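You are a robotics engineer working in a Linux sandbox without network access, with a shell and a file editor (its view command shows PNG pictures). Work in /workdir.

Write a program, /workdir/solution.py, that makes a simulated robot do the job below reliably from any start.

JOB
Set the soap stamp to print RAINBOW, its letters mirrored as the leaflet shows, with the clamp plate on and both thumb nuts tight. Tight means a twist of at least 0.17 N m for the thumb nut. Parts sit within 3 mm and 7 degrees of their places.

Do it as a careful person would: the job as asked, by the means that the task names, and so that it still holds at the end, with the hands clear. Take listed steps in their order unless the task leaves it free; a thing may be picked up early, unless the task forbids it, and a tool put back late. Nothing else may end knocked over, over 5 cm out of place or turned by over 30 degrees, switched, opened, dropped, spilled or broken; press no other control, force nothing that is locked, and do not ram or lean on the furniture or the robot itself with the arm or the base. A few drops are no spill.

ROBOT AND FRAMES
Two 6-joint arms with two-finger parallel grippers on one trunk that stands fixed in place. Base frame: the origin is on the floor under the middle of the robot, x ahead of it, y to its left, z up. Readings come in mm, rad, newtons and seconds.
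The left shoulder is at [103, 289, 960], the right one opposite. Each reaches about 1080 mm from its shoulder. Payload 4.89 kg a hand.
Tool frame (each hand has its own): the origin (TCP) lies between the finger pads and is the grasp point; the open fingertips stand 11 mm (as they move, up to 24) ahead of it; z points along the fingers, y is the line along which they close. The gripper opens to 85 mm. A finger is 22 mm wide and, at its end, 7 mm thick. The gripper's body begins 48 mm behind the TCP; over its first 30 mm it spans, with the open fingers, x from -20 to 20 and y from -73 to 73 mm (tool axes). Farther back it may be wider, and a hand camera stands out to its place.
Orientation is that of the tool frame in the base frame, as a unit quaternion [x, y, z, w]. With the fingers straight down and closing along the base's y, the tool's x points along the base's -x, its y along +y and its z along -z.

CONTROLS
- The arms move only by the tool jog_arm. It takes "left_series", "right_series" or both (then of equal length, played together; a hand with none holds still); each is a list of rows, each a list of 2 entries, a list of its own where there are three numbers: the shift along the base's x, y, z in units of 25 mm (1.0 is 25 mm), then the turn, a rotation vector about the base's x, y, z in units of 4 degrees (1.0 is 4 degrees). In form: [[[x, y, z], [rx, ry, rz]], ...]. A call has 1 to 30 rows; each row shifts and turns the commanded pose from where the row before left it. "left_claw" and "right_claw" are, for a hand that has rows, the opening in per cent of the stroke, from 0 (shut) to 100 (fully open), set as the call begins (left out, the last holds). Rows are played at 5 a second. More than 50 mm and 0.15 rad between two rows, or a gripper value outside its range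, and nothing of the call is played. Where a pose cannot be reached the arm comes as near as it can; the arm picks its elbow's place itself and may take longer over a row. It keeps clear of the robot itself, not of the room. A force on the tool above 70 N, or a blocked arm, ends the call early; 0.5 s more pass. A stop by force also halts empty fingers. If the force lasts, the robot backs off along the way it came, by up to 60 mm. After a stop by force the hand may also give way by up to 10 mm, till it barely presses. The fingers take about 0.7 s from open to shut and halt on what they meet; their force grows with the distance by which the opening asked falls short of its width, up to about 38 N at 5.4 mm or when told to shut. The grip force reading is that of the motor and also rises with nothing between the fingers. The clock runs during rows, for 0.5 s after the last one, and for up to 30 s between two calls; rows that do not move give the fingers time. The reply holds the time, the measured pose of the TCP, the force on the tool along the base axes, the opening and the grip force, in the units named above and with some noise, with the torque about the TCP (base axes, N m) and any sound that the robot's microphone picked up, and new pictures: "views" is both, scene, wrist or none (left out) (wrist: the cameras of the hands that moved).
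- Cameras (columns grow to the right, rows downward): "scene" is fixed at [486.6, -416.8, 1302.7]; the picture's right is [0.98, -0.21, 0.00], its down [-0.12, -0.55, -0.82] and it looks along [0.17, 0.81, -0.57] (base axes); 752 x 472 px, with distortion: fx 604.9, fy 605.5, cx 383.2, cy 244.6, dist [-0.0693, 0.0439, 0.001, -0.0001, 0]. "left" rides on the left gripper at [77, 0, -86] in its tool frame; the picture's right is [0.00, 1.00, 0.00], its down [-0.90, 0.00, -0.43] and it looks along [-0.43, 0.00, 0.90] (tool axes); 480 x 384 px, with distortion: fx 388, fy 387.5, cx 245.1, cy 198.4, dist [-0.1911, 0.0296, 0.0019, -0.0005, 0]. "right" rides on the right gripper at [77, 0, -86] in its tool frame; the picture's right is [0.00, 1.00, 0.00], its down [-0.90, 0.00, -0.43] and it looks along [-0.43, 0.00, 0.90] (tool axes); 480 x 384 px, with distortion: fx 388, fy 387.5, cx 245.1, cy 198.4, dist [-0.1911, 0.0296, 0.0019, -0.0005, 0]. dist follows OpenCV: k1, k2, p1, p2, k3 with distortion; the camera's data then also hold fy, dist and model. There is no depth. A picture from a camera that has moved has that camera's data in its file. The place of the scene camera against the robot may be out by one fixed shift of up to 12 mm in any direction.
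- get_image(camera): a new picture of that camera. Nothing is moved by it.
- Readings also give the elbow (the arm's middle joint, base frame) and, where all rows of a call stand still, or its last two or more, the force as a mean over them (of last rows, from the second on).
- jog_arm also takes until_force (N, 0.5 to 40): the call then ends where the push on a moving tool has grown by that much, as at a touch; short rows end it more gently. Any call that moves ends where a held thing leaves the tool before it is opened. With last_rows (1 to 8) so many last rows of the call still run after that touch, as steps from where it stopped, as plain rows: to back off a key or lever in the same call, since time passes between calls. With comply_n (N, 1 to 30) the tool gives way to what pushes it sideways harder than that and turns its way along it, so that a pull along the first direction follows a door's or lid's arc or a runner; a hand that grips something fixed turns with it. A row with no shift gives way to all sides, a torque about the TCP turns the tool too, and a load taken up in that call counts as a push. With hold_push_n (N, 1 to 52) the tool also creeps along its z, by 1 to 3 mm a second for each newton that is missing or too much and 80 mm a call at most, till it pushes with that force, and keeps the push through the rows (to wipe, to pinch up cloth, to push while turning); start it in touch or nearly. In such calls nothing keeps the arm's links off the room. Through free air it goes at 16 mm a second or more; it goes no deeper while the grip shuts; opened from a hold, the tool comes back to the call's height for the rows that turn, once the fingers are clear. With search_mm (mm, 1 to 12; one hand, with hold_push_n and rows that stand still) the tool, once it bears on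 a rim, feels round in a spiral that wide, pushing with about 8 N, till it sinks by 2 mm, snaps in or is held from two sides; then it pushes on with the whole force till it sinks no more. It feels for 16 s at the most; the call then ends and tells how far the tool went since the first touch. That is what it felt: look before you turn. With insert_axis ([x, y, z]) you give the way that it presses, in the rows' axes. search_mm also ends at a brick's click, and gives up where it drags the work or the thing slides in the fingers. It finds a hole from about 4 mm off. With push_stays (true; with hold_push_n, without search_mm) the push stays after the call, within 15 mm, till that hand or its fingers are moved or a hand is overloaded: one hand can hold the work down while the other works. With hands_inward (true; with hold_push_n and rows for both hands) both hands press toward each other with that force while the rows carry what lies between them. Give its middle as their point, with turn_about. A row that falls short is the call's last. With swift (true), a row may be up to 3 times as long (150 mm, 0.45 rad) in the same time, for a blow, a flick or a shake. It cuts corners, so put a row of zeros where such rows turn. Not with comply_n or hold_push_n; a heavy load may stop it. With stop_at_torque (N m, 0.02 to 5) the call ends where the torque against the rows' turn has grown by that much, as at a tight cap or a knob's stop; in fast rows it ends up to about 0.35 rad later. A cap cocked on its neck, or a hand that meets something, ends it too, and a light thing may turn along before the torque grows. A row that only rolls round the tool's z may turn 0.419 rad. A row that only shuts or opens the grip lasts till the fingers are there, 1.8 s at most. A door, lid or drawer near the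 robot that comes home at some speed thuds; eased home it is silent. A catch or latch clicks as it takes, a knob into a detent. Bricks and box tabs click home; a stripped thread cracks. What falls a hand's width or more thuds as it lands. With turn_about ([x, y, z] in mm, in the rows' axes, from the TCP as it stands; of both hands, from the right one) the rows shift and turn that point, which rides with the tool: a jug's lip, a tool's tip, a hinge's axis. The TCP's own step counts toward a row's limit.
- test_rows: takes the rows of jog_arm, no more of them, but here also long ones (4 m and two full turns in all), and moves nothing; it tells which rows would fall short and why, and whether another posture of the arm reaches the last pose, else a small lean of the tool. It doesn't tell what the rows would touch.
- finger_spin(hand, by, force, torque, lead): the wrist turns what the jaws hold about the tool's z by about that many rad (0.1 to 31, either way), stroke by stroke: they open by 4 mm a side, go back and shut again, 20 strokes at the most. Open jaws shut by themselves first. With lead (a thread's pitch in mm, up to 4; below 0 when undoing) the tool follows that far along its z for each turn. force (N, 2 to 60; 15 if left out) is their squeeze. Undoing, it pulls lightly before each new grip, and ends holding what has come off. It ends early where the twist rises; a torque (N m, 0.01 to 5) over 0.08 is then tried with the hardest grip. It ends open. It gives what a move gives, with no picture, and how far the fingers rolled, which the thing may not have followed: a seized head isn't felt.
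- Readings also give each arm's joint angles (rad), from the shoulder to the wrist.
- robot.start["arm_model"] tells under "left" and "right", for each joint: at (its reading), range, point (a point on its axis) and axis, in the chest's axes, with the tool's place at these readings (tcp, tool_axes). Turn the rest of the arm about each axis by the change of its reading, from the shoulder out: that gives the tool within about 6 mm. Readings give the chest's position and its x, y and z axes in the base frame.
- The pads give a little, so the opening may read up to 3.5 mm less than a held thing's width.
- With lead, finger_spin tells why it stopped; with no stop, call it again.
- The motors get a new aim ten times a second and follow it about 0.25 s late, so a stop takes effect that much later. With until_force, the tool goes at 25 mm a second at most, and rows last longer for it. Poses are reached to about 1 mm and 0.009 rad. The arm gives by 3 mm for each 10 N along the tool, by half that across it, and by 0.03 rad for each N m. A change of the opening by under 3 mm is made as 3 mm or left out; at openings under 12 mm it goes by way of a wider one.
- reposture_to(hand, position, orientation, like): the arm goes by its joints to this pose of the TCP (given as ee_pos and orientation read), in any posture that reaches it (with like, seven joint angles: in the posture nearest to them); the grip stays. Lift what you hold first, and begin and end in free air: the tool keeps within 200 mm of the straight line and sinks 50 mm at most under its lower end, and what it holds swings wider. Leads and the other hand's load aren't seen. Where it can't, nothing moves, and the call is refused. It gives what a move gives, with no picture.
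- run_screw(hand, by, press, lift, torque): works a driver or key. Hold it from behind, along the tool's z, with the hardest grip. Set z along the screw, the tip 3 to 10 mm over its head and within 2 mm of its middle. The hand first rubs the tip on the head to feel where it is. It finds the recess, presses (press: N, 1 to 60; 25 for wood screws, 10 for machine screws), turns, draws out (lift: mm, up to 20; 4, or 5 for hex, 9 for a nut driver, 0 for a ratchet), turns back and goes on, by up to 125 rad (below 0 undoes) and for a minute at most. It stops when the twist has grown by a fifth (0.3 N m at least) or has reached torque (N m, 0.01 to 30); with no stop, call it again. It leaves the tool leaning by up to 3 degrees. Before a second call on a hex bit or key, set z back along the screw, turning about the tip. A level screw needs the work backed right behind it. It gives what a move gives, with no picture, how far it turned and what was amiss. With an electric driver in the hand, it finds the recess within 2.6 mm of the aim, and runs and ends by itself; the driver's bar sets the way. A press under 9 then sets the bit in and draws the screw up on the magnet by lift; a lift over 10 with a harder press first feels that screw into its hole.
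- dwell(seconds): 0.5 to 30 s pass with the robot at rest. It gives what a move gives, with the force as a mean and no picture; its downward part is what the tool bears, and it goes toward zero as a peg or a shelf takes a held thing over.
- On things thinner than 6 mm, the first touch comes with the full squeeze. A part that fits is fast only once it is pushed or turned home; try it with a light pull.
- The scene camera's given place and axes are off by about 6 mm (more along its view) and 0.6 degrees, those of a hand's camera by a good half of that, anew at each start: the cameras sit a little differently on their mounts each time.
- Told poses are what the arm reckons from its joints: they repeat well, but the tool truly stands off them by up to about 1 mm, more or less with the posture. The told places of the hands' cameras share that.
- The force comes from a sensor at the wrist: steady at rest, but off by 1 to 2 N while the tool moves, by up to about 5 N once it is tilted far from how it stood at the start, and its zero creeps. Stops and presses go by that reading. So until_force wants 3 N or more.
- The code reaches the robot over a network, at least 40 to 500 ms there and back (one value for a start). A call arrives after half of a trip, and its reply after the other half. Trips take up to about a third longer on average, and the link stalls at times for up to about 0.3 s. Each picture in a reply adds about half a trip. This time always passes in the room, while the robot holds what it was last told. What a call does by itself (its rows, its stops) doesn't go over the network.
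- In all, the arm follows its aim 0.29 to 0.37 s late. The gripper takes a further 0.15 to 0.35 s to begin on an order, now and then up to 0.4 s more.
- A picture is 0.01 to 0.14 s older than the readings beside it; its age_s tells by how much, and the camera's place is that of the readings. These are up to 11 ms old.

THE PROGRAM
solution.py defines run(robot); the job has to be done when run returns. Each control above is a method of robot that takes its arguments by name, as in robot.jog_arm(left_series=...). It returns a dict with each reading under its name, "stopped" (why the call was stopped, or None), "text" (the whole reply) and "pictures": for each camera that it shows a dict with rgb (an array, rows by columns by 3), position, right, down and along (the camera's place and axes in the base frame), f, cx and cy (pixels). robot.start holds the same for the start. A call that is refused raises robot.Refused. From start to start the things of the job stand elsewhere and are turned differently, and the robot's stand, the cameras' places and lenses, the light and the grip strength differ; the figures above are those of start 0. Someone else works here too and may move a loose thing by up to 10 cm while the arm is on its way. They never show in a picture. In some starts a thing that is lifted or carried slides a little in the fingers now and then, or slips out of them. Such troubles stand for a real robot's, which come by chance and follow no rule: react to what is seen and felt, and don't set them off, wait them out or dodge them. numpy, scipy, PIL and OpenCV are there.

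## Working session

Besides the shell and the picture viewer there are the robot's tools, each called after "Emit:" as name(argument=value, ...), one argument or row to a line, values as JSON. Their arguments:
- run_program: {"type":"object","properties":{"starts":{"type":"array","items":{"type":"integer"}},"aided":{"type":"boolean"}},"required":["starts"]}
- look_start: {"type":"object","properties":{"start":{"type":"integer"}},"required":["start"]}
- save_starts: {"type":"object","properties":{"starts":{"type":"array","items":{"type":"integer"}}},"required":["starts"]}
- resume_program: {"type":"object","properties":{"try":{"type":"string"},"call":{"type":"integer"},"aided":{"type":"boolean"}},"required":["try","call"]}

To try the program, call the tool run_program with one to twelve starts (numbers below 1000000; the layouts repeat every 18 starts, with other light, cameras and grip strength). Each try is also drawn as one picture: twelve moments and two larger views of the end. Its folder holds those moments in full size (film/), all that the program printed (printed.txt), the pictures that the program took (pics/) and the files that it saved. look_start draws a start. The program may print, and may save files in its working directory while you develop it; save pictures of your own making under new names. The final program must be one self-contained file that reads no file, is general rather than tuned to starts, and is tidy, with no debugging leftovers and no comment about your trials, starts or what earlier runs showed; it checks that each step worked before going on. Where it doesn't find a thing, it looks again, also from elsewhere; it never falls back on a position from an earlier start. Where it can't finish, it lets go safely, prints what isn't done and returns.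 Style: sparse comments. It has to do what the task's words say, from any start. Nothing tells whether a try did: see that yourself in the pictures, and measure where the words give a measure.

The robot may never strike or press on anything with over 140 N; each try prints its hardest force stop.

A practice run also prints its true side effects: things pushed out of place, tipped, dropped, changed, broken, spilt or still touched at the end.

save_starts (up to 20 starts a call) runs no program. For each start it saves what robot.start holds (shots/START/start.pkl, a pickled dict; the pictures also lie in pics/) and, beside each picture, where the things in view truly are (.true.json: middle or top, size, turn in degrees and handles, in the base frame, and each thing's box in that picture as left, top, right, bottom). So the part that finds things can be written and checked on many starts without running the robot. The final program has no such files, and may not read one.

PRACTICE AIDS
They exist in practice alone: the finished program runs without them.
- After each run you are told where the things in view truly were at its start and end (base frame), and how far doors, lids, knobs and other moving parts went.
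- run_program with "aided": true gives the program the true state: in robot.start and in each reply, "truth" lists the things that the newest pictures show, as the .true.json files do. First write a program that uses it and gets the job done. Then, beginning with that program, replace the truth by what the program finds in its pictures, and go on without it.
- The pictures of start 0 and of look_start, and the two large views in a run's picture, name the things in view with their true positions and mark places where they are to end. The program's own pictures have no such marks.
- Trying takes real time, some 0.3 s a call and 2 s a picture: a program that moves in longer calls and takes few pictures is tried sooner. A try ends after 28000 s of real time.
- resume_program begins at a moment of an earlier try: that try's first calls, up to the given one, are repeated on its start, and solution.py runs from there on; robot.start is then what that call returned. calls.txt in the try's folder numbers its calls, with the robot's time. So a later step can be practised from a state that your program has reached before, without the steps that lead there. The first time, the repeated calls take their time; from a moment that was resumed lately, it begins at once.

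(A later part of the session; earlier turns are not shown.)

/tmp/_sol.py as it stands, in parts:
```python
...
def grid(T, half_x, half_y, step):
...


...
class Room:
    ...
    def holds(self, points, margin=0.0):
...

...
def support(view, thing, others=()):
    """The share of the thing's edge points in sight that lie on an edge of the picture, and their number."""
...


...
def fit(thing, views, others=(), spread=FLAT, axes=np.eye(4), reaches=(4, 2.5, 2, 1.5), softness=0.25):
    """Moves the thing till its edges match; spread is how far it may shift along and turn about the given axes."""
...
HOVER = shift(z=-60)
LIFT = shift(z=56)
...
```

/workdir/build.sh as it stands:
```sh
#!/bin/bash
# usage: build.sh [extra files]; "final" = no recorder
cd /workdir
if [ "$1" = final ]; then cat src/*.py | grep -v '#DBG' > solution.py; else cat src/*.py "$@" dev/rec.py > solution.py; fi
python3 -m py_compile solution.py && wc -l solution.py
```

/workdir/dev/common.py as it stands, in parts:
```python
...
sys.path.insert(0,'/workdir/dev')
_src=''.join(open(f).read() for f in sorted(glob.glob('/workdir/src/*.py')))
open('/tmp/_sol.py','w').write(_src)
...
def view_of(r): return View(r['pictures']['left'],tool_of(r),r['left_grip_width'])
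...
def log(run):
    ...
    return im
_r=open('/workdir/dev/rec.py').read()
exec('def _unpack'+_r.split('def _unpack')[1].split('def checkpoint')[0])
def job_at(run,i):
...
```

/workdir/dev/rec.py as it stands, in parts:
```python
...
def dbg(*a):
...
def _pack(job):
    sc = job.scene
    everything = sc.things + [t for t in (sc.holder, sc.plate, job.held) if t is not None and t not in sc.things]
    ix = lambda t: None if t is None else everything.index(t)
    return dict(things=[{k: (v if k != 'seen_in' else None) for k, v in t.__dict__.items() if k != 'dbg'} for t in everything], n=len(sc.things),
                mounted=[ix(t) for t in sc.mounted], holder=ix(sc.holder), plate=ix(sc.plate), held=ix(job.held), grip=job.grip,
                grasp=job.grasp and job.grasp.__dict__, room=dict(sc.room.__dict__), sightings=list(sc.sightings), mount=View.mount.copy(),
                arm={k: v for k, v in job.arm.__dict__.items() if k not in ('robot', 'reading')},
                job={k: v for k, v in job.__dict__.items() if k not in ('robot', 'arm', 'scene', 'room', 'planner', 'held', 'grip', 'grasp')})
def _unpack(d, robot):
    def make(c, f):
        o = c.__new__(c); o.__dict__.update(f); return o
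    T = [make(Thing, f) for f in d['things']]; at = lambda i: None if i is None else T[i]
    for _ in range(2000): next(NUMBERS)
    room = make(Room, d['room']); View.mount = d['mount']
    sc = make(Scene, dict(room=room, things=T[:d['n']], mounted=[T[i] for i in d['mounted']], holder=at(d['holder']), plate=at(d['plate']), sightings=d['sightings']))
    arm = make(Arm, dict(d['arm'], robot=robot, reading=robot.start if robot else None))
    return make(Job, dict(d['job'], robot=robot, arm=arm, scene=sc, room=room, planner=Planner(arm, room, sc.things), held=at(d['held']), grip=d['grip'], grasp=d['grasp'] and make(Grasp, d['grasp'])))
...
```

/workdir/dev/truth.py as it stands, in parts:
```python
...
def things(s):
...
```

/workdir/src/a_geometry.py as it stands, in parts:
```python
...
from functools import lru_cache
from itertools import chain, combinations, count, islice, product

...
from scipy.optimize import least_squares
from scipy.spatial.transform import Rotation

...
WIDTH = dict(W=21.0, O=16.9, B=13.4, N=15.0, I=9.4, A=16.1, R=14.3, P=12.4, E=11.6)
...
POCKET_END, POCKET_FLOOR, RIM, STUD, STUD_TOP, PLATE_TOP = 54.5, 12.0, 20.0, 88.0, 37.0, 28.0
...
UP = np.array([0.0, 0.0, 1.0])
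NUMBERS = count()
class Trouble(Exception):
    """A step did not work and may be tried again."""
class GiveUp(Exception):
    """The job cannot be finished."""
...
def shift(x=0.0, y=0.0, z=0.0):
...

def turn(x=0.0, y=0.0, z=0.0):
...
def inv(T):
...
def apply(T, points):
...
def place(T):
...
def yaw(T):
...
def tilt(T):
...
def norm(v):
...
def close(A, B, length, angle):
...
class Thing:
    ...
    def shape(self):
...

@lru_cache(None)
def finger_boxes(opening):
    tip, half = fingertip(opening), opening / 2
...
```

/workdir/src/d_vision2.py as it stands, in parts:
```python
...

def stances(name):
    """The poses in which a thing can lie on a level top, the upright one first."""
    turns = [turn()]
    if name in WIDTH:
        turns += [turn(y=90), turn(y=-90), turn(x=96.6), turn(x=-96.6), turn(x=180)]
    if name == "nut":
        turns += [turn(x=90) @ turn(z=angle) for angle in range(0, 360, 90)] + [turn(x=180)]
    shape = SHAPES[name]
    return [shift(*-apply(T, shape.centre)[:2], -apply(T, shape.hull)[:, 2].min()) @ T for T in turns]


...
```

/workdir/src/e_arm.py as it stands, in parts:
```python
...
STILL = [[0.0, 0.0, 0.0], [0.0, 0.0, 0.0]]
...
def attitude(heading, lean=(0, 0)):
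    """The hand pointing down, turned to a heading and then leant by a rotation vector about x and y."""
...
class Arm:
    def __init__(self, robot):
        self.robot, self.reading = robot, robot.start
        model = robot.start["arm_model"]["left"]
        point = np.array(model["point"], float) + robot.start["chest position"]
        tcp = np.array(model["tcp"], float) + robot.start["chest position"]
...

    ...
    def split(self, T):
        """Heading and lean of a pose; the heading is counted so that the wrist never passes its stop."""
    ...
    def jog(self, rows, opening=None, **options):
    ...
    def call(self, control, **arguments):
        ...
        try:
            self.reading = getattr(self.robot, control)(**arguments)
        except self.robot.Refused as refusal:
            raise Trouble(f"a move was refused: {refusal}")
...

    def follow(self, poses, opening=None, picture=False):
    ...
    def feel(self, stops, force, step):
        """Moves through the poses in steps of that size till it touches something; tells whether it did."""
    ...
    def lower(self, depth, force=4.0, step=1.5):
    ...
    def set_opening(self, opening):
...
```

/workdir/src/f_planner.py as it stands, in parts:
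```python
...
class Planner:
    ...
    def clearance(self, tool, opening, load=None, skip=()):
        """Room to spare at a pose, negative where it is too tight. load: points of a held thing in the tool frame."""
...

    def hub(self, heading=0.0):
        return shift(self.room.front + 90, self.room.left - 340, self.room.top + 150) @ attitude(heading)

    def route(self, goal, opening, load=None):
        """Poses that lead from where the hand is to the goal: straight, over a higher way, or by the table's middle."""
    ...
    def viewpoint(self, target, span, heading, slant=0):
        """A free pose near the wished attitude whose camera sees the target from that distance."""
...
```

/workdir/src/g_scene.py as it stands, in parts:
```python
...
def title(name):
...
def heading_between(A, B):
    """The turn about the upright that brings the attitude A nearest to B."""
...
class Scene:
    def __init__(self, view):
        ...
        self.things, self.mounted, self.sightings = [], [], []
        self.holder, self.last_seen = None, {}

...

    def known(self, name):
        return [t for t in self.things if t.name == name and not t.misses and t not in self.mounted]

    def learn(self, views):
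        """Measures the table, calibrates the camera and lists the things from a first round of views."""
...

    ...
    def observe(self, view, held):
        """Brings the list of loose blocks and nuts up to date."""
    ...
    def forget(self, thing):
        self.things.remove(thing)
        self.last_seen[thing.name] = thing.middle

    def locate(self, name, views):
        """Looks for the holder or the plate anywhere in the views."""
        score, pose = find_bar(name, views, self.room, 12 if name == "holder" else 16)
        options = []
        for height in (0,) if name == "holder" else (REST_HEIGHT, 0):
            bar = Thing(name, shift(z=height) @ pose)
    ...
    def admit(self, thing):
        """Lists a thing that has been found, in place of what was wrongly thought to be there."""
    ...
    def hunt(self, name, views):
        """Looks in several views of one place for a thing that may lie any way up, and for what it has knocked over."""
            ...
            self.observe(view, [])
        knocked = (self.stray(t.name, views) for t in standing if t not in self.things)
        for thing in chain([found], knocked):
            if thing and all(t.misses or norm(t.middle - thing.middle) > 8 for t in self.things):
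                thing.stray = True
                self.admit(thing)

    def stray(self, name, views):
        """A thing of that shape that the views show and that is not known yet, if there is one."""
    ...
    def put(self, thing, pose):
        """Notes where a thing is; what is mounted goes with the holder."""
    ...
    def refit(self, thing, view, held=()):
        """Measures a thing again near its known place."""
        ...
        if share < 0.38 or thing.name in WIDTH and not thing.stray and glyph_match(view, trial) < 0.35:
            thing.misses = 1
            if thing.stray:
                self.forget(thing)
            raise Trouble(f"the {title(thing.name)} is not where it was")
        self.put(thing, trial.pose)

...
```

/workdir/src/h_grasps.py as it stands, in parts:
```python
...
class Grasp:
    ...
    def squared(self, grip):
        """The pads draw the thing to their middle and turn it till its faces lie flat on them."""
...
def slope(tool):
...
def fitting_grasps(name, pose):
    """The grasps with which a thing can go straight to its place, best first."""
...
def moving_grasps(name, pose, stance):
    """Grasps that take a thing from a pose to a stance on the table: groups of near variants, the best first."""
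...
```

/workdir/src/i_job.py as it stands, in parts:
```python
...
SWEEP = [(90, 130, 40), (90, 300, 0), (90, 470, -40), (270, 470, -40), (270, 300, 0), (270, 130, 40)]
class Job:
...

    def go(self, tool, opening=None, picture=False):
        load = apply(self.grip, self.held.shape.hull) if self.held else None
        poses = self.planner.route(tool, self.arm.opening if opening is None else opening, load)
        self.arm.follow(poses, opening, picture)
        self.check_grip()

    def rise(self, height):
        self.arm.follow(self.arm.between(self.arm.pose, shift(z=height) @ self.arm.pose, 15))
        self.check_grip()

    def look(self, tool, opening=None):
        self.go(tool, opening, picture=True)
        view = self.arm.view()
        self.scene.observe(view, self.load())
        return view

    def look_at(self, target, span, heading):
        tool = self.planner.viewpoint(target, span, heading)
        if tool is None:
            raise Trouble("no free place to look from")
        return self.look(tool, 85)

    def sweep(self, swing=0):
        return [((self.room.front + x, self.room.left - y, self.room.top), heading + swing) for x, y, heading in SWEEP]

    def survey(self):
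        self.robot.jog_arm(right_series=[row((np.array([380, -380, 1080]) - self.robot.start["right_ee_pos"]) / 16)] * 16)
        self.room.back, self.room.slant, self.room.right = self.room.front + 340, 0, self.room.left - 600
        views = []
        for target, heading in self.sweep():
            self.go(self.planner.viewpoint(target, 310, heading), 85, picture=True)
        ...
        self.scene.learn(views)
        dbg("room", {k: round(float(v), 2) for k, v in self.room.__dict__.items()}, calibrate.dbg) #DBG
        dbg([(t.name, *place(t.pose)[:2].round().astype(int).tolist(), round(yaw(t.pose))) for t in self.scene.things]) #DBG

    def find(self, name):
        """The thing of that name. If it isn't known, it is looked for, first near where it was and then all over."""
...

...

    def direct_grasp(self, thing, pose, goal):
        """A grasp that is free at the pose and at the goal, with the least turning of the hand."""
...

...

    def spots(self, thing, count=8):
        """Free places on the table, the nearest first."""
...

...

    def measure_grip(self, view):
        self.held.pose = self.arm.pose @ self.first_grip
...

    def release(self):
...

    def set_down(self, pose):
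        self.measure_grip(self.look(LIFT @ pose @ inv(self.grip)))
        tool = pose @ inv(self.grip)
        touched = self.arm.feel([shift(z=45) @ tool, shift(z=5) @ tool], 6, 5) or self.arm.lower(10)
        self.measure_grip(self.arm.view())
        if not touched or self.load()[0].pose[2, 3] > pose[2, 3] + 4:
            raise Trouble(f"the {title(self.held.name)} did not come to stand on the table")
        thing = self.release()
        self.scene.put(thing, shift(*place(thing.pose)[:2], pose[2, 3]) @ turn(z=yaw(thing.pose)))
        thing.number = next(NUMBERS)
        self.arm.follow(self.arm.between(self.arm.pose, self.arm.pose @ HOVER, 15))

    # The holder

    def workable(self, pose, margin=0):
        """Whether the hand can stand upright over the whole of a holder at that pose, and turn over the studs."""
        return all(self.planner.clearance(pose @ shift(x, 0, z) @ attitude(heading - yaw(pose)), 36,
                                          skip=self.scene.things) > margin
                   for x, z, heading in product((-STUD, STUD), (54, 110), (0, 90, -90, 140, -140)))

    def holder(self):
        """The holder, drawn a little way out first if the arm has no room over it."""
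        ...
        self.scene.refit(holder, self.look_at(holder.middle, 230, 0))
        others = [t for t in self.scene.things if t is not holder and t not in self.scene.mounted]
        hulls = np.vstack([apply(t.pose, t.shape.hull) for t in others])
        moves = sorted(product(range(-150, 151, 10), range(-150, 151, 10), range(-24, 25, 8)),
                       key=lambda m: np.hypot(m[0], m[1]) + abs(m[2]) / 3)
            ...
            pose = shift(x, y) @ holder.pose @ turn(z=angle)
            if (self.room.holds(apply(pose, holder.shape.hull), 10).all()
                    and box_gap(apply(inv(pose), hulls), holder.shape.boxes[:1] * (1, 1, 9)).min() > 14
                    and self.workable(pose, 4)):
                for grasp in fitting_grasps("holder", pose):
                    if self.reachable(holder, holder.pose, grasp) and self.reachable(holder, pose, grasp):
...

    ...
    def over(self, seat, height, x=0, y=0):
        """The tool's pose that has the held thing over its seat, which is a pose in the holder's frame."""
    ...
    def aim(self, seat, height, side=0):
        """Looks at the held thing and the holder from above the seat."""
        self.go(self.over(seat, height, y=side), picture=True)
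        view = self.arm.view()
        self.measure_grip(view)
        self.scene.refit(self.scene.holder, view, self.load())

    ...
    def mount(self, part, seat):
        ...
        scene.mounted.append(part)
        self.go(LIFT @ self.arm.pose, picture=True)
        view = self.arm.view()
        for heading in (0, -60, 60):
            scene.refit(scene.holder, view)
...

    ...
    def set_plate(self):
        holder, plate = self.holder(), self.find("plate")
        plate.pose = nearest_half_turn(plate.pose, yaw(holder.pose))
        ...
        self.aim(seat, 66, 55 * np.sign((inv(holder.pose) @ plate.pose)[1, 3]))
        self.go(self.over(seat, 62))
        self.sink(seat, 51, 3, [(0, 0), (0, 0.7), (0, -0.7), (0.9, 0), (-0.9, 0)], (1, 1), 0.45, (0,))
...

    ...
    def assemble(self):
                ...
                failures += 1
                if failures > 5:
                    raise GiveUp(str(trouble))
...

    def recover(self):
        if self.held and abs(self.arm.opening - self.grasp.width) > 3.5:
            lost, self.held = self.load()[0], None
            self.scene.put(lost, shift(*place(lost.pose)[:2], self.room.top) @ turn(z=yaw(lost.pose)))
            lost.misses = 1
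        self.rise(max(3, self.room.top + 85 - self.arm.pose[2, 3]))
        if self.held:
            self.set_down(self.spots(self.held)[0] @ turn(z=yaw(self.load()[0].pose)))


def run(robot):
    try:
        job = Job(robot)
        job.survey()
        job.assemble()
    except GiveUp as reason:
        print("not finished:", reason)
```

```bash
cd /workdir && python3 - <<'E'
def sub(p,a,b,n=1):
    p='/workdir/src/'+p; s=open(p).read(); assert s.count(a)>=1,(p,a); open(p,'w').write(s.replace(a,b) if n==0 else s.replace(a,b,n))
def between(p,a,b,new):
    p='/workdir/src/'+p; s=open(p).read(); i=s.index(a); j=s.index(b,i) if b else len(s); open(p,'w').write(s[:i]+new+s[j:])
sub('d_vision2.py',"range(0, 360, 90)] + [turn(x=180)]","range(0, 360, 30)] + [turn(x=180)]")
sub('d_vision2.py',"def stances(name):","@lru_cache(None)\ndef stances(name):")
sub('a_geometry.py',"from scipy.spatial.transform","from scipy.spatial import cKDTree\nfrom scipy.spatial.transform")
sub('g_scene.py',"""        self.last_seen[thing.name] = thing.middle
""","""        self.last_seen[thing.name] = thing.middle

    def doubt(self, thing):
        thing.misses = 1
        if thing.stray:
            self.forget(thing)
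""")
sub('g_scene.py',"""            thing.misses = 1
            if thing.stray:
                self.forget(thing)
            raise""","""            self.doubt(thing)
            raise""")
between('g_scene.py',"    def known(","    def learn(",'''    def candidate(self, name):
        """The thing to take for that name. A fallen block can't be read, so it may be any letter."""
        free = [t for t in self.things if not t.misses and t not in self.mounted]
        options = [t for t in free if t.name == name] or [t for t in free if t.stray and {name, t.name} <= set(WIDTH)]
        return min(options, key=lambda t: (not t.stray, t.seen_from), default=None)

''')
sub('g_scene.py',"self.holder, self.last_seen = None, {}","self.holder, self.last_seen, self.homes = None, {}, {}")
sub('g_scene.py',"""        knocked = (self.stray(t.name, views) for t in standing if t not in self.things)
        for thing in chain([found], knocked):
            if thing and all(t.misses or norm(t.middle - thing.middle) > 8 for t in self.things):
                thing.stray = True
                self.admit(thing)
""","""        for gone in [None] + [t for t in standing if t not in self.things]:
            thing = self.stray(gone.name, views) if gone else found
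            if thing and all(t.misses or norm(t.middle - thing.middle) > 8 for t in self.things):
                thing.stray = True
                self.admit(thing)
                if gone and gone.name in "PE":
                    self.homes.setdefault(gone.name, gone.pose)
""")
sub('a_geometry.py',"import chain, combinations,","import combinations,")
sub('e_arm.py',"""        try:
            self.reading = getattr""","""        try:
            self.came_from = self.pose
            self.reading = getattr""")
sub('e_arm.py',"""        self.robot, self.reading = robot, robot.start
""","""        self.robot, self.reading = robot, robot.start
        self.came_from = self.pose
""")
sub('f_planner.py',"""    def hub(""","""    def spots(self, thing, count=10):
        \"\"\"Roomy places on the table over which the hand can turn, the nearest first.\"\"\"
        points = grid(shift(self.room.front + 190, self.room.left - 300, self.room.top), 160, 260, 10).reshape(-1, 3)
        points = points[self.room.holds(points, 45)]
        lack = np.maximum(0, thing.shape.radius + 25 - self.footprints([thing]).query(points[:, :2])[0])
        found = []
        for point in points[np.argsort(norm(points - thing.middle) + 6 * lack)]:
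            if len(found) < count and all(norm(point - place(T)) > 25 for T in found) and all(
                    self.clearance(shift(*point + 100 * UP) @ attitude(heading), 40) > 8 for heading in (-90, 0, 90)):
                found.append(shift(*point))
        return found

    def footprints(self, skip):
        return cKDTree(np.vstack([apply(t.pose, t.shape.hull)[:, :2] for t in self.things if t not in skip]))

    def vacant(self, thing, pose, footprints, margin=12):
        hull = apply(pose, thing.shape.hull)
        return self.room.holds(hull, 10).all() and footprints.query(hull[:, :2])[0].min() > margin

    def hub(""")
between('i_job.py',"    def go(","    def sweep(",'''    def go(self, tool, opening=None, picture=False):
        load = apply(self.grip, self.held.shape.hull) if self.held else None
        poses = self.planner.route(tool, self.arm.opening if opening is None else opening, load)
        self.arm.follow(poses, opening, picture)
        self.check_grip()
        if not close(self.arm.pose, tool, 8, 5):
            self.barred.append(tool @ inv(HOVER))
            raise Trouble("the arm fell short of a pose")

    def rise(self, height):
        self.arm.follow(self.arm.between(self.arm.pose, shift(z=height) @ self.arm.pose, 15))
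        self.check_grip()

    def picture(self, tool, opening=None):
        self.go(tool, opening, picture=True)
        return self.arm.view()

    def look(self, tool, opening=None):
        view = self.picture(tool, opening)
        self.scene.observe(view, self.load())
        return view

    def look_at(self, target, span, heading):
        return self.look(self.planner.viewpoint(target, span, heading), 85)

''')
between('i_job.py',"    def sweep(","    def survey(",'''    def sweep(self):
        return [((self.room.front + x, self.room.left - y, self.room.top), heading) for x, y, heading in SWEEP]

''')
between('i_job.py',"        views = []\n        for target, heading in self.sweep():","        dbg(\"room\"",'''        self.scene.learn([self.picture(self.planner.viewpoint(target, 310, heading), 85) for target, heading in self.sweep()])
''')
between('i_job.py',"    def find(self","    def direct_grasp(",'''    def search(self, name, spot, span=260):
        target = np.r_[spot[:2], self.room.top + 10]
        self.scene.hunt(name, [self.picture(self.planner.viewpoint(target, span, heading, 10), 85) for heading in (-110, 0, 110)])

    def find(self, name):
        """The thing of that name. If it isn't known, it is looked for, first where it was and then all over."""
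        scene = self.scene
        doubted = [t.middle for t in scene.things if t.name == name and t.misses]
        spots = doubted[-1:] or [scene.last_seen[name]] * (name in scene.last_seen) if name in scene.last_seen or doubted else []
        spots += sorted((spot for spot, _ in self.sweep()), key=lambda s: norm(s - spots[0]) if spots else 0)
        while not scene.candidate(name):
            if not spots:
                raise GiveUp(f"the {title(name)} was not found")
            self.search(name, spots.pop(0), 290)
        return scene.candidate(name)

    # Taking and setting down

    def check_grip(self):
        if self.held and abs(self.arm.opening - self.grasp.width) > 3.5:
            raise Trouble(f"the {title(self.held.name)} slipped")

    def reachable(self, thing, pose, grasp, margin=0):
        tool = pose @ grasp.tool
        return not any(close(tool, T, 8, 20) for T in self.barred) and all(
            self.planner.clearance(T, grasp.opening, skip=[thing]) >= margin
            for T in (tool, tool @ HOVER, LIFT @ tool, tool @ shift(z=-15), tool @ shift(z=-30)))

''')
between('i_job.py',"    def spots(","    def measure_grip(",'''    def moves(self, thing, pose, stance, spots):
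        """Ways to take the thing from a pose and to put it down in a stance: the grasp and the new pose."""
        footprints = self.planner.footprints([thing])
        grasps = (next((g for g in group if self.reachable(thing, pose, g)), None)
                  for group in moving_grasps(thing.name, pose, stance))
        for grasp in islice(filter(None, grasps), 16):
            closed, heading = grasp.closed(), heading_between(stance, pose)
            for spot, swing in product(spots, (0, 30, -30, 60, -60, 90, -90, 135, -135, 180)):
                new = spot @ turn(z=heading + swing) @ stance
                if self.planner.vacant(thing, new, footprints) and self.reachable(thing, new, closed):
                    yield grasp, new

    def regrasp(self, thing, pose, good, spots, extra):
        """The first of 1 + extra moves that end with the thing upright in a good pose."""
        for stance in stances(thing.name)[:None if extra else 1]:
            for grasp, new in islice(self.moves(thing, pose, stance, spots), 10 if extra else 100):
                if self.regrasp(thing, new, good, spots, extra - 1) if extra else good(new):
                    return grasp, new
        return None

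    def plan(self, thing, goal):
        """A grasp, and where to put the thing down first if it can't go straight to the goal."""
        for swing in () if thing.stray else (0, 180) if thing.name in ("O", "N", "I", "plate") else (0,):
            grasp = self.direct_grasp(thing, thing.pose @ turn(z=swing), goal)
            if grasp:
                thing.pose = thing.pose @ turn(z=swing)
                return grasp, None
        spots = self.planner.spots(thing)
        for extra in range(3):
            move = self.regrasp(thing, thing.pose, lambda pose: self.direct_grasp(thing, pose, goal), spots, extra)
            if move:
                return move
        self.scene.doubt(thing)
        raise Trouble(f"the {title(thing.name)} cannot be reached")

    def fetch(self, name, goal):
        """Takes up the thing in a grasp that suits its goal, setting it down on the way if need be."""
        for _ in range(10):
            thing = self.find(name)
            grasp, spot = self.plan(thing, goal)
            planned = copy(thing)
            view = self.look(thing.pose @ grasp.tool @ HOVER, grasp.opening)
            if thing.misses or thing.name != planned.name:
                continue
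            if thing.seen_in is not view:
                self.scene.refit(thing, view)
            if close(planned.pose, thing.pose, 10, 15) and self.reachable(thing, thing.pose, grasp, -1.5):
                self.take(thing, grasp)
                if spot is None:
                    return
                self.set_down(spot)
        raise Trouble(f"no good grasp of the {title(name)}")

    def take(self, thing, grasp):
        tool = thing.pose @ grasp.tool
        dbg("take", thing.name, thing.middle, round(yaw(thing.pose)), round(tilt(thing.pose)), "heading, lean", self.arm.split(tool), grasp.width, grasp.opening, "t", self.arm.reading["time_s"]) #DBG
        touched = self.arm.feel([tool @ shift(z=-45), tool], 7, 5)
        if not touched:
            self.arm.set_opening(0)
        if abs(self.arm.opening - grasp.width) > 3.5 or touched:
            if self.arm.opening > 4:
                self.barred.append(tool)
            self.arm.set_opening(grasp.opening)
            self.scene.doubt(thing)
            raise Trouble(f"the fingers missed the {title(thing.name)}")
        self.scene.things.remove(thing)
        self.held, self.grasp = thing, grasp
        self.grip = grasp.squared(inv(self.arm.pose) @ thing.pose)
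        before = self.grip #DBG
        self.load()
        level = turn(z=yaw(self.arm.pose @ turn(z=-90)) + 90)
        fit(thing, [self.arm.view()], self.scene.things, (1.5,) + (0.001,) * 5, level, (3, 2, 1.5))
        self.grip = self.first_grip = inv(self.arm.pose) @ thing.pose
        dbg("  first", place(self.grip) - place(before), support(self.arm.view(), thing, self.scene.things)) #DBG
        self.rise(LIFT[2, 3])

''')
between('i_job.py',"    def set_down(","    # The holder",'''    def set_down(self, pose):
        self.measure_grip(self.look(LIFT @ pose @ inv(self.grip)))
        if not self.planner.vacant(self.held, pose, self.planner.footprints(self.scene.mounted), 4):
            raise Trouble(f"the place for the {title(self.held.name)} is taken")
        tool = pose @ inv(self.grip)
        touched = self.arm.feel([shift(z=45) @ tool, shift(z=5) @ tool], 6, 5) or self.arm.lower(12)
        self.measure_grip(self.arm.view())
        error = self.load()[0].middle - apply(pose, self.held.shape.centre)
        dbg("  down", touched, error, round(tilt(pose)), self.arm.split(tool)) #DBG
        if not touched or error[2] > 15:
            raise Trouble(f"the {title(self.held.name)} did not come to rest on the table")
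        thing = self.release()
        self.scene.put(thing, shift(*error[:2]) @ pose)
        unsure, thing.stray, thing.number = thing.stray or abs(error[2]) > 4, tilt(pose) > 3, next(NUMBERS)
        if unsure:
            self.scene.doubt(thing)
        self.arm.follow(self.arm.between(self.arm.pose, self.arm.pose @ HOVER, 15))

''')
between('i_job.py',"        others = [t for t in self.scene.things if t is not holder and","        moves = sorted(",'''        footprints = self.planner.footprints([holder] + self.scene.mounted)
''')
between('i_job.py',"            if (self.room.holds(apply(pose, holder.shape.hull), 10).all()","                for grasp in fitting_grasps(\"holder\"",'''            if self.planner.vacant(holder, pose, footprints, 14) and self.workable(pose, 4):
''')
between('i_job.py',"        holder, plate = self.holder(), self.find(\"plate\")","        self.go(self.over(seat, 62))",'''        holder, seat = self.holder(), shift(z=RIM)
        self.fetch("plate", holder.pose @ seat)
        self.aim(seat, 66, 55 * np.sign((inv(holder.pose) @ self.load()[0].pose)[1, 3]))
''')
between('i_job.py',"    def recover(","def run(",'''    def recover(self):
        """Gets the hand free and empty, and finds out where a thing has gone that fell."""
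        way = place(self.arm.came_from) - place(self.arm.pose)
        spot = place(self.arm.pose) + way * min(0.5, 55 / max(norm(way), 1))
        self.arm.jog([STILL] * 3)
        thing = self.held
        if thing and self.arm.opening < 4:
            self.held, self.scene.last_seen[thing.name] = None, spot
        elif thing:
            self.grasp.width = self.arm.opening
        self.rise(max(3, self.room.top + 85 - self.arm.pose[2, 3]))
        if self.held:
            self.put_away()
        elif thing:
            self.search(thing.name, spot)

    def put_away(self):
        thing, footprints = self.load()[0], self.planner.footprints(self.scene.mounted)
        grasp = copy(self.grasp)
        grasp.tool = inv(self.grip)
        stances_by_fit = sorted(stances(thing.name), key=lambda stance: slope(stance @ grasp.tool))
        for stance, spot, swing in product(stances_by_fit, self.planner.spots(thing), (0, 45, -45, 90, -90)):
            pose = spot @ turn(z=heading_between(stance, thing.pose) + swing) @ stance
            if self.planner.vacant(thing, pose, footprints) and self.reachable(thing, pose, grasp, -3):
                thing.stray = True
                return self.set_down(pose)
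        raise GiveUp(f"there is no place to put the {title(thing.name)}")


''')
sub('i_job.py',"if failures > 5:","if failures > 9:")
sub('i_job.py',"        self.go(self.over(seat, height, y=side), picture=True)\n        view = self.arm.view()\n","        view = self.picture(self.over(seat, height, y=side))\n")
sub('i_job.py',"        self.go(LIFT @ self.arm.pose, picture=True)\n        view = self.arm.view()\n","        view = self.picture(LIFT @ self.arm.pose)\n")
sub('i_job.py',"""        spots = doubted[-1:] or [scene.last_seen[name]] * (name in scene.last_seen) if name in scene.last_seen or doubted else []
        spots += sorted((spot for spot, _ in self.sweep()), key=lambda s: norm(s - spots[0]) if spots else 0)
""","""        last = doubted[-1] if doubted else scene.last_seen.get(name, place(self.planner.hub()))
        spots = [last] + sorted((spot for spot, _ in self.sweep()), key=lambda spot: norm(spot - last))
""")
s=open('/workdir/dev/rec.py').read()
s=s.replace("(sc.holder, sc.plate, job.held)","(sc.holder, job.held)").replace("plate=ix(sc.plate), ","last_seen=sc.last_seen, homes=sc.homes, ").replace("plate=at(d['plate']), ","last_seen=d.get('last_seen',{}), homes=d.get('homes',{}), ")
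open('/workdir/dev/rec.py','w').write(s)
E
cat > dev/h2.py <<'E'
from common import *
_sol.dbg=lambda *a: print(*a)
for run,name,idx in (('016_start87','O',(35,36,37)),('016_start88','plate',(145,146))):
    L=log(run); job=job_at(run,idx[0]); job.arm.reading=L[idx[-1]]; job.held=None
    job.scene.things[:]=[t for t in job.scene.things if t.name!=name]
    t0=time.time(); job.scene.hunt(name,[view_of(L[i]) for i in idx]); print(time.time()-t0)
    print([(t.name,t.misses,t.stray) for t in job.scene.things])
    t=job.scene.candidate(name); t0=time.time()
    g,new=job.plan(t,job.scene.holder.pose@shift(z=20)); print(time.time()-t0)
    print(place(g.frame),g.width,g.opening,job.arm.split(t.pose@g.tool),place(new),tilt(new),job.arm.split(new@g.closed().tool))
E
cd dev && python3 h2.py
```

```text
Traceback (most recent call last):
  File "/workdir/dev/h2.py", line 2, in <module>
    _sol.dbg=lambda *a: print(*a)
    ^^^^
NameError: name '_sol' is not defined
```

```bash
cd /workdir/dev && echo "_sol.dbg=lambda *a: print(*a)" >> common.py && sed -i '2d' h2.py && python3 h2.py
```

```text
  stray O 0.7118051 [595.29 361.65 748.08] [ 1.    0.03 -0.02] [0.69, 0.7, 0.71, 0.68, 0.43, 0.42, 0.35, 0.38]
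4.931365728378296
[('P', 0, False), ('N', 0, False), ('A', 0, False), ('R', 0, False), ('E', 0, False), ('nut', 0, False), ('B', 0, False), ('nut', 0, False), ('holder', 0, False), ('plate', 0, False), ('rest', 0, False), ('W', 0, False), ('O', 0, True)]
0.5303378105163574
[ 0.  0. 22.] 18 30 (np.float64(-64.6787549088228), array([ 0., -0.])) [656.94 314.61 748.41] 90.0 (np.float64(-4.6787549088227935), array([-0., -0.]))
  stray plate 0.7434342 [675.66 146.81 753.42] [-0.01  0.45  0.89] [0.74, 0.74, 0.74]
2.136795997619629
[('P', 0, False), ('nut', 0, False), ('nut', 0, False), ('E', 0, False), ('holder', 0, False), ('W', 0, False), ('O', 0, False), ('B', 0, False), ('N', 0, False), ('I', 0, False), ('A', 0, False), ('R', 0, False), ('rest', 0, False), ('plate', 0, True)]
1.433553695678711
[ 0.  14.7  4. ] 10 22 (np.float64(-89.56666075062458), array([  0.61, -13.48])) [803.   286.   739.88] 0.0 (np.float64(-89.62825743765738), array([-0.  ,  0.12]))
```

```bash
cd /workdir && ./build.sh
```

```text
1776 solution.py
```

Emit:
run_program(
  starts=[76,87,88,40],
)

```text
start 76: the program ran to its end; ended at 1224 s after 331 calls; force stops 0; side effects: none; picture: runs/017_start76/film.png
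truly, at the start (base frame, mm): stamp holder middle [722.0, 144.0, 758.0], turned -81.0 degrees; w letter block middle [829.0, 284.0, 758.0], turned 144.0 degrees; o letter block middle [621.0, 289.0, 758.0], turned 174.0 degrees; b letter block middle [709.0, -3.0, 758.0], turned 32.0 degrees; n letter block middle [854.0, 207.0, 758.0], turned 159.0 degrees; i letter block middle [742.0, 362.0, 758.0], turned -171.0 degrees; a letter block middle [837.0, 381.0, 758.0], turned 15.0 degrees; r letter block middle [661.0, 299.0, 758.0], turned -110.0 degrees; clamp plate middle [831.0, 55.0, 758.0], turned -95.0 degrees; thumb nut middle [633.0, 225.0, 747.0], turned -76.0 degrees; thumb nut middle [629.0, 431.0, 747.0], turned -48.0 degrees; e letter block middle [636.0, 158.0, 758.0], turned -88.0 degrees; p letter block middle [643.0, 346.0, 758.0], turned -87.0 degrees; lid middle [867.0, -150.0, 845.0], turned -20.0 degrees; plate rest middle [831.0, 55.0, 747.0], turned -95.0 degrees; purple dye bottle middle [867.0, -150.0, 805.0], turned -20.0 degrees
truly, at the end (base frame, mm): stamp holder middle [722.0, 144.0, 758.0], turned -81.0 degrees; w letter block middle [715.0, 188.0, 770.0], turned -81.0 degrees; o letter block middle [718.0, 169.0, 770.0], turned -81.0 degrees; b letter block middle [721.0, 154.0, 770.0], turned -81.0 degrees; n letter block middle [723.0, 140.0, 770.0], turned 99.0 degrees; i letter block middle [725.0, 128.0, 770.0], turned 99.0 degrees; a letter block middle [727.0, 115.0, 770.0], turned -81.0 degrees; r letter block middle [729.0, 99.0, 770.0], turned -81.0 degrees; clamp plate middle [722.0, 145.0, 764.0], turned -81.0 degrees; thumb nut middle [708.0, 231.0, 775.0], turned -18.0 degrees; thumb nut middle [736.0, 57.0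, 775.0], turned -103.0 degrees; e letter block middle [636.0, 158.0, 758.0], turned -88.0 degrees; plate rest middle [831.0, 55.0, 747.0], turned -95.0 degrees; lid middle [918.0, -112.0, 845.0], turned -40.0 degrees; lid middle [867.0, -150.0, 845.0], turned -20.0 degrees; red dye bottle middle [918.0, -112.0, 805.0], turned -40.0 degrees
a move was stopped: stopped in row 5 (left hand): the held thing left the tool; the commanded pose is now the measured one; trying again
the nut cannot be reached; trying again
the nut did not go in; trying again
the nut cannot be reached; trying again

start 87: the program ran to its end; ended at 1253 s after 322 calls; force stops 0; side effects: none; picture: runs/017_start87/film.png
truly, at the start (base frame, mm): stamp holder middle [606.0, 126.0, 758.0], turned -87.0 degrees; w letter block middle [717.0, 306.0, 758.0], turned -81.0 degrees; o letter block middle [608.0, 366.0, 758.0], turned 118.0 degrees; b letter block middle [510.0, 19.0, 758.0], turned 102.0 degrees; n letter block middle [567.0, 300.0, 758.0], turned 148.0 degrees; i letter block middle [818.0, 127.0, 758.0], turned 70.0 degrees; a letter block middle [661.0, 395.0, 758.0], turned -68.0 degrees; r letter block middle [514.0, 105.0, 758.0], turned -107.0 degrees; clamp plate middle [695.0, 122.0, 758.0], turned -87.0 degrees; thumb nut middle [764.0, 316.0, 747.0], turned -129.0 degrees; thumb nut middle [652.0, -16.0, 747.0], turned -128.0 degrees; lid middle [767.0, -150.0, 845.0], turned -20.0 degrees; p letter block middle [543.0, 346.0, 758.0], turned -87.0 degrees; purple dye bottle middle [767.0, -150.0, 805.0], turned -20.0 degrees; lid middle [818.0, -112.0, 845.0], turned -40.0 degrees; red dye bottle middle [818.0, -112.0, 805.0], turned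 -40.0 degrees
truly, at the end (base frame, mm): stamp holder middle [605.0, 126.0, 758.0], turned -87.0 degrees; w letter block middle [603.0, 170.0, 770.0], turned -87.0 degrees; o letter block middle [604.0, 151.0, 770.0], turned 93.0 degrees; b letter block middle [605.0, 136.0, 770.0], turned -87.0 degrees; n letter block middle [606.0, 121.0, 770.0], turned 93.0 degrees; i letter block middle [607.0, 109.0, 770.0], turned -87.0 degrees; a letter block middle [607.0, 96.0, 770.0], turned -87.0 degrees; r letter block middle [608.0, 80.0, 770.0], turned -87.0 degrees; clamp plate middle [605.0, 126.0, 764.0], turned -86.0 degrees; thumb nut middle [600.0, 214.0, 775.0], turned -49.0 degrees; thumb nut middle [611.0, 38.0, 775.0], turned -126.0 degrees; e letter block middle [536.0, 158.0, 758.0], turned -88.0 degrees; plate rest middle [695.0, 122.0, 747.0], turned -87.0 degrees; lid middle [818.0, -112.0, 845.0], turned -40.0 degrees; lid middle [767.0, -150.0, 845.0], turned -20.0 degrees; red dye bottle middle [818.0, -112.0, 805.0], turned -40.0 degrees
the letter I is not where it was; trying again
the letter I is not where it was; trying again
the letter I cannot be reached; trying again
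the letter I is not where it was; trying again
the letter I is not where it was; trying again
the letter I is not where it was; trying again
the letter I cannot be reached; trying again
the letter I cannot be reached; trying again
the letter I is not where it was; trying again

start 88: the program ran to its end; ended at 727 s after 194 calls; force stops 0; side effects: none; picture: runs/017_start88/film.png
truly, at the start (base frame, mm): stamp holder middle [623.0, 154.0, 758.0], turned -95.0 degrees; w letter block middle [558.0, 311.0, 758.0], turned -3.0 degrees; o letter block middle [553.0, 220.0, 758.0], turned 160.0 degrees; b letter block middle [805.0, 228.0, 758.0], turned 145.0 degrees; n letter block middle [808.0, 140.0, 758.0], turned 46.0 degrees; i letter block middle [763.0, 355.0, 758.0], turned -117.0 degrees; a letter block middle [530.0, 424.0, 758.0], turned 17.0 degrees; r letter block middle [542.0, 42.0, 758.0], turned -155.0 degrees; clamp plate middle [718.0, 119.0, 758.0], turned -86.0 degrees; thumb nut middle [688.0, 330.0, 747.0], turned 133.0 degrees; thumb nut middle [632.0, 488.0, 747.0], turned 124.0 degrees; lid middle [767.0, -150.0, 845.0], turned -20.0 degrees; p letter block middle [543.0, 346.0, 758.0], turned -87.0 degrees; lid middle [818.0, -112.0, 845.0], turned -40.0 degrees; purple dye bottle middle [767.0, -150.0, 805.0], turned -20.0 degrees; red dye bottle middle [818.0, -112.0, 805.0], turned -40.0 degrees
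truly, at the end (base frame, mm): stamp holder middle [622.0, 154.0, 758.0], turned -94.0 degrees; w letter block middle [625.0, 198.0, 770.0], turned -95.0 degrees; o letter block middle [624.0, 179.0, 770.0], turned -94.0 degrees; b letter block middle [623.0, 164.0, 770.0], turned -94.0 degrees; n letter block middle [621.0, 150.0, 770.0], turned 86.0 degrees; i letter block middle [620.0, 137.0, 770.0], turned 86.0 degrees; a letter block middle [619.0, 124.0, 770.0], turned -94.0 degrees; r letter block middle [618.0, 109.0, 770.0], turned -95.0 degrees; clamp plate middle [622.0, 154.0, 764.0], turned -94.0 degrees; thumb nut middle [628.0, 242.0, 775.0], turned 169.0 degrees; thumb nut middle [615.0, 67.0, 775.0], turned 179.0 degrees; e letter block middle [536.0, 158.0, 758.0], turned -88.0 degrees; plate rest middle [718.0, 119.0, 747.0], turned -86.0 degrees; p letter block middle [543.0, 346.0, 758.0], turned -87.0 degrees; lid middle [818.0, -112.0, 845.0], turned -40.0 degrees; lid middle [767.0, -150.0, 845.0], turned -20.0 degrees

start 40: the program ran to its end; ended at 740 s after 213 calls; force stops 0; side effects: none; picture: runs/017_start40/film.png
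truly, at the start (base frame, mm): stamp holder middle [722.0, 144.0, 758.0], turned -81.0 degrees; w letter block middle [829.0, 284.0, 758.0], turned 144.0 degrees; o letter block middle [621.0, 289.0, 758.0], turned 174.0 degrees; b letter block middle [709.0, -3.0, 758.0], turned 32.0 degrees; n letter block middle [854.0, 207.0, 758.0], turned 159.0 degrees; i letter block middle [742.0, 362.0, 758.0], turned -171.0 degrees; a letter block middle [837.0, 381.0, 758.0], turned 15.0 degrees; r letter block middle [661.0, 299.0, 758.0], turned -110.0 degrees; clamp plate middle [831.0, 55.0, 758.0], turned -95.0 degrees; thumb nut middle [633.0, 225.0, 747.0], turned -76.0 degrees; thumb nut middle [629.0, 431.0, 747.0], turned -48.0 degrees; lid middle [867.0, -150.0, 845.0], turned -20.0 degrees; purple dye bottle middle [867.0, -150.0, 805.0], turned -20.0 degrees; lid middle [918.0, -112.0, 845.0], turned -40.0 degrees; p letter block middle [643.0, 346.0, 758.0], turned -87.0 degrees; red dye bottle middle [918.0, -112.0, 805.0], turned -40.0 degrees
truly, at the end (base frame, mm): stamp holder middle [722.0, 144.0, 758.0], turned -81.0 degrees; w letter block middle [716.0, 188.0, 770.0], turned -81.0 degrees; o letter block middle [719.0, 169.0, 770.0], turned 99.0 degrees; b letter block middle [721.0, 154.0, 770.0], turned -81.0 degrees; n letter block middle [723.0, 140.0, 770.0], turned 99.0 degrees; i letter block middle [725.0, 127.0, 770.0], turned -81.0 degrees; a letter block middle [727.0, 115.0, 770.0], turned -81.0 degrees; r letter block middle [729.0, 100.0, 770.0], turned -81.0 degrees; clamp plate middle [722.0, 145.0, 764.0], turned -81.0 degrees; thumb nut middle [708.0, 231.0, 775.0], turned -17.0 degrees; thumb nut middle [736.0, 57.0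, 775.0], turned -160.0 degrees; e letter block middle [636.0, 158.0, 758.0], turned -88.0 degrees; plate rest middle [831.0, 55.0, 747.0], turned -95.0 degrees; p letter block middle [643.0, 346.0, 758.0], turned -87.0 degrees; lid middle [918.0, -112.0, 845.0], turned -40.0 degrees; lid middle [867.0, -150.0, 845.0], turned -20.0 degrees
```

```bash
cd /workdir && grep -n "TROUBLE\|stray\|take\|down" runs/017_start76/dbg.txt | sed -n '9,80p' | cut -c1-210; echo; grep -n "TROUBLE\|stray\|take\|down\|refit I" runs/017_start87/dbg.txt | sed -n '4,70p' | cut -c1-210
```

```text
85:[114]   down True [ 0.67 -0.63 -0.28] 0 ((14.981578189950842), array([ 2.4 , -8.95]))
86:[117] take A [842.09 354.96 757.39] 16 0 heading, lean ((15.61591938892521), array([ 0., -0.])) 18 30 t 264.2
102:[138] take R [661.26 299.22 757.41] -109 0 heading, lean ((-108.92222487859547), array([-0.,  0.])) 18 30 t 303.1
120:[161] take plate [831.23  55.69 758.5 ] -95 0 heading, lean ((-95.14430538007998), array([ 0., -0.])) 40 52 t 344.0
129:[178] take nut [632.9  225.15 749.5 ] 0 0 heading, lean ((-89.99999999671682), array([-0.,  0.])) 25 37 t 379.1
142:[194] take nut [628.68 430.84 749.47] 0 0 heading, lean ((119.99999994937845), array([15.59,  9.  ])) 25 37 t 571.2
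146:[202]   down True [-0.06  0.18  0.15] 0 ((119.99999991426411), array([15.97,  9.22]))
147:[205] take nut [702.51 365.93 749.47] 0 0 heading, lean ((119.99999998955089), array([0., 0.])) 25 37 t 592.5
149:[210] TROUBLE a move was stopped: stopped in row 5 (left hand): the held thing left the tool; the commanded pose is now the measured one [711.7 278.2 824.6] 0.0
151:[215]   stray nut 0.8702509 [668.46 310.33 744.94] [-0.02 -0.01 -1.  ] [0.87, 0.87, 0.68, 0.86, 0.25, 0.27, 0.21, 0.27]
152:[215] TROUBLE the nut cannot be reached [719.3 284.1 903.7] 85.2
154:[218] take nut [669.71 308.23 749.47] 0 0 heading, lean ((119.99999999430757), array([0., 0.])) 25 37 t 645.9
186:[271] TROUBLE the nut did not go in [736.7  59.7 808.9] 24.4
190:[277]   down True [ 0.97 -0.22 -0.44] 0 ((0.11431946561701878), array([-0.  ,  0.09]))
191:[282]   stray nut 0.8734904 [745.69  -4.88 745.35] [-0.04  0.06 -1.  ] [0.84, 0.87, 0.4, 0.4, 0.3, 0.29, 0.31, 0.3]
192:[282]   stray nut 0.3069764 [777.99 -42.82 752.61] [-0.84  0.53 -0.11] [0.3, 0.3, 0.3, 0.29, 0.29, 0.31, 0.3, 0.3]
193:[282] TROUBLE the nut cannot be reached [734.1 -57.2 929.6] 85.2
195:[285] take nut [745.78  -6.49 749.47] 0 0 heading, lean ((89.99999995754564), array([0., 0.])) 25 37 t 777.9

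45:[66] take N [567.21 299.64 756.93] -33 0 heading, lean ((-33.33808108935174), array([-0., -0.])) 18 30 t 129.7
66:[99]   stray I 0.37241673 [615.91 183.11 761.34] [ 0.01 -0.99  0.12] [0.3, 0.27, 0.32, 0.37, 0.32, 0.29, 0.3, 0.33]
67:[103]   stray I 0.30473524 [591.64 147.22 767.9 ] [-0.13 -0.95  0.28] [0.3, 0.29, 0.28, 0.3, 0.26, 0.3, 0.26, 0.24]
68:[107]   stray I 0.34781185 [506.77 -45.04 793.36] [-0.48  0.33 -0.81] [0.3, 0.35, 0.26, 0.26, 0.3, 0.32, 0.26, 0.22]
69:[111]   stray I 0.5285236 [867.81 319.21 778.19] [-0.27 -0.04 -0.96] [0.53, 0.41, 0.47, 0.4, 0.4, 0.45, 0.52, 0.52]
70:[112]   refit I 0.04 78 0.02 [ 0.01 -0.42] -0.61
71:[112] TROUBLE the letter I is not where it was [798.8 320.7 815.7] 30.3
73:[117]   stray I 0.47846678 [890.29 416.53 760.27] [ 0.03 -0.4   0.92] [0.31, 0.39, 0.42, 0.48, 0.33, 0.34, 0.32, 0.33]
74:[121]   stray I 0.53260565 [868.12 318.8  777.29] [-0.27  0.02 -0.96] [0.4, 0.53, 0.48, 0.47, 0.46, 0.45, 0.45, 0.44]
75:[122]   refit I 0.24 91 -0.03 [-0.16  2.06] 2.09
76:[122] TROUBLE the letter I is not where it was [799.7 318.4 815.3] 29.6
78:[127]   stray I 0.46087873 [887.95 417.48 758.41] [0.03 0.2  0.98] [0.41, 0.39, 0.35, 0.34, 0.46, 0.39, 0.34, 0.35]
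79:[131]   stray I 0.5092054 [868.39 318.38 775.37] [-0.27  0.03 -0.96] [0.51, 0.46, 0.43, 0.47, 0.46, 0.46, 0.46, 0.45]
80:[131] TROUBLE the letter I cannot be reached [768.4 195.3 929.5] 85.3
82:[137]   stray I 0.42840877 [885.21 394.63 762.92] [-0.94  0.    0.34] [0.35, 0.38, 0.37, 0.38, 0.37, 0.38, 0.42, 0.43]
83:[141]   stray I 0.5045176 [864.34 316.66 789.68] [-0.27 -0.03 -0.96] [0.47, 0.5, 0.42, 0.42, 0.5, 0.5, 0.44, 0.5]
84:[142]   refit I 0.11 88 -0.03 [ 0.09 -0.04] -1.12
85:[142] TROUBLE the letter I is not where it was [795.6 319.6 827.7] 29.9
87:[147]   stray I 0.45912334 [887.98 416.54 758.89] [-0.01  0.23  0.97] [0.35, 0.32, 0.25, 0.27, 0.46, 0.42, 0.3, 0.29]
88:[151]   stray I 0.51049477 [867.78 299.96 778.07] [ 0.26 -0.22 -0.94] [0.47, 0.39, 0.44, 0.51, 0.45, 0.45, 0.45, 0.45]
89:[152]   refit I 0.19 91 -0.07 [ 0.07 -0.3 ] -0.87
90:[152] TROUBLE the letter I is not where it was [800.2 295.7 816.4] 29.9
92:[157]   stray I 0.45239308 [817.53 126.78 758.57] [-0.03 -0.    1.  ] [0.45, 0.45, 0.39, 0.38, 0.44, 0.45, 0.35, 0.38]
93:[161]   stray I 0.5220554 [864.96 316.89 789.35] [ 0.26 -0.03 -0.96] [0.49, 0.42, 0.52, 0.46, 0.39, 0.42, 0.45, 0.46]
94:[162]   refit I 0.12 78 -0.07 [-0.14 -0.21] 0.4
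95:[162] TROUBLE the letter I is not where it was [796.7 315.6 828.1] 29.9
97:[167]   stray I 0.47194287 [882.79 396.19 749.92] [-0.99 -0.06 -0.08] [0.36, 0.34, 0.47, 0.41, 0.39, 0.39, 0.34, 0.34]
98:[171]   stray I 0.5317401 [868.32 318.77 776.04] [-0.27  0.03 -0.96] [0.49, 0.42, 0.53, 0.5, 0.42, 0.45, 0.43, 0.47]
99:[171] TROUBLE the letter I cannot be reached [767.9 194.4 929.4] 85.3
101:[177]   stray I 0.36767745 [893.17 316.91 760.44] [-0.08 -0.03  1.  ] [0.37, 0.34, 0.36, 0.35, 0.34, 0.35, 0.27, 0.3]
102:[181]   stray I 0.5357792 [868.81 318.47 775.04] [-0.26 -0.01 -0.96] [0.5, 0.54, 0.43, 0.4, 0.45, 0.44, 0.45, 0.42]
103:[181] TROUBLE the letter I cannot be reached [769.3 196.3 929.6] 85.3
105:[187]   stray I 0.44070157 [882.68 396.51 752.68] [-0.97 -0.09 -0.23] [0.35, 0.3, 0.44, 0.44, 0.38, 0.37, 0.35, 0.36]
106:[191]   stray I 0.5105954 [864.68 317.78 788.39] [-0.27 -0.14  0.95] [0.44, 0.43, 0.42, 0.47, 0.51, 0.51, 0.46, 0.45]
107:[192]   refit I 0.28 50 -0.07 [-0.43 -1.54] 1.39
108:[192] TROUBLE the letter I is not where it was [854.7 307.  867.9] 29.6
110:[197]   stray I 0.43768156 [882.75 395.69 749.97] [-1.   -0.04 -0.02] [0.27, 0.27, 0.44, 0.41, 0.4, 0.37, 0.38, 0.37]
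111:[201]   stray I 0.49161243 [867.97 317.75 778.03] [-0.27  0.   -0.96] [0.48, 0.43, 0.45, 0.45, 0.49, 0.48, 0.46, 0.43]
112:[205]   stray I 0.45729232 [870.83 354.53 754.01] [-0.26  0.93 -0.25] [0.42, 0.45, 0.43, 0.46, 0.42, 0.39, 0.32, 0.39]
113:[209]   stray I 0.6063504 [817.81 126.94 756.8 ] [-0.  0.  1.] [0.6, 0.6, 0.6, 0.6, 0.42, 0.43, 0.61, 0.59]
114:[210] take I [818.06 126.72 756.83] 70 0 heading, lean ((70.40416016391886), array([ 0., -0.])) 18 30 t 740.5
127:[227] take A [660.02 394.67 756.71] -68 0 heading, lean ((22.02068874401083), array([ 3.37, -8.34])) 16.1 28 t 775.0
131:[235]   down True [0.28 0.13 0.17] 0 ((20.883538481686795), array([ 3.04, -7.97]))
132:[238] take A [660.24 365.83 756.71] -70 0 heading, lean ((-70.09622342252489), array([-0.,  0.])) 18 30 t 795.4
144:[254] take R [513.8  104.58 756.66] -107 0 heading, lean ((-107.30687217499207), array([-0.,  0.])) 18 30 t 823.6
155:[267] take plate [694.84 121.81 757.74] -87 0 heading, lean ((-87.36407576755023), array([-0., -0.])) 40 52 t 846.8
164:[281] take nut [763.64 315.32 748.74] 0 0 heading, lean ((-89.9999999476405), array([-0., -0.])) 25 37 t 873.8
177:[302] take nut [652.03 -16.42 748.73] 0 0 heading, lean ((-60.00000002904876), array([-0., -0.])) 25 37 t 1063.9
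```

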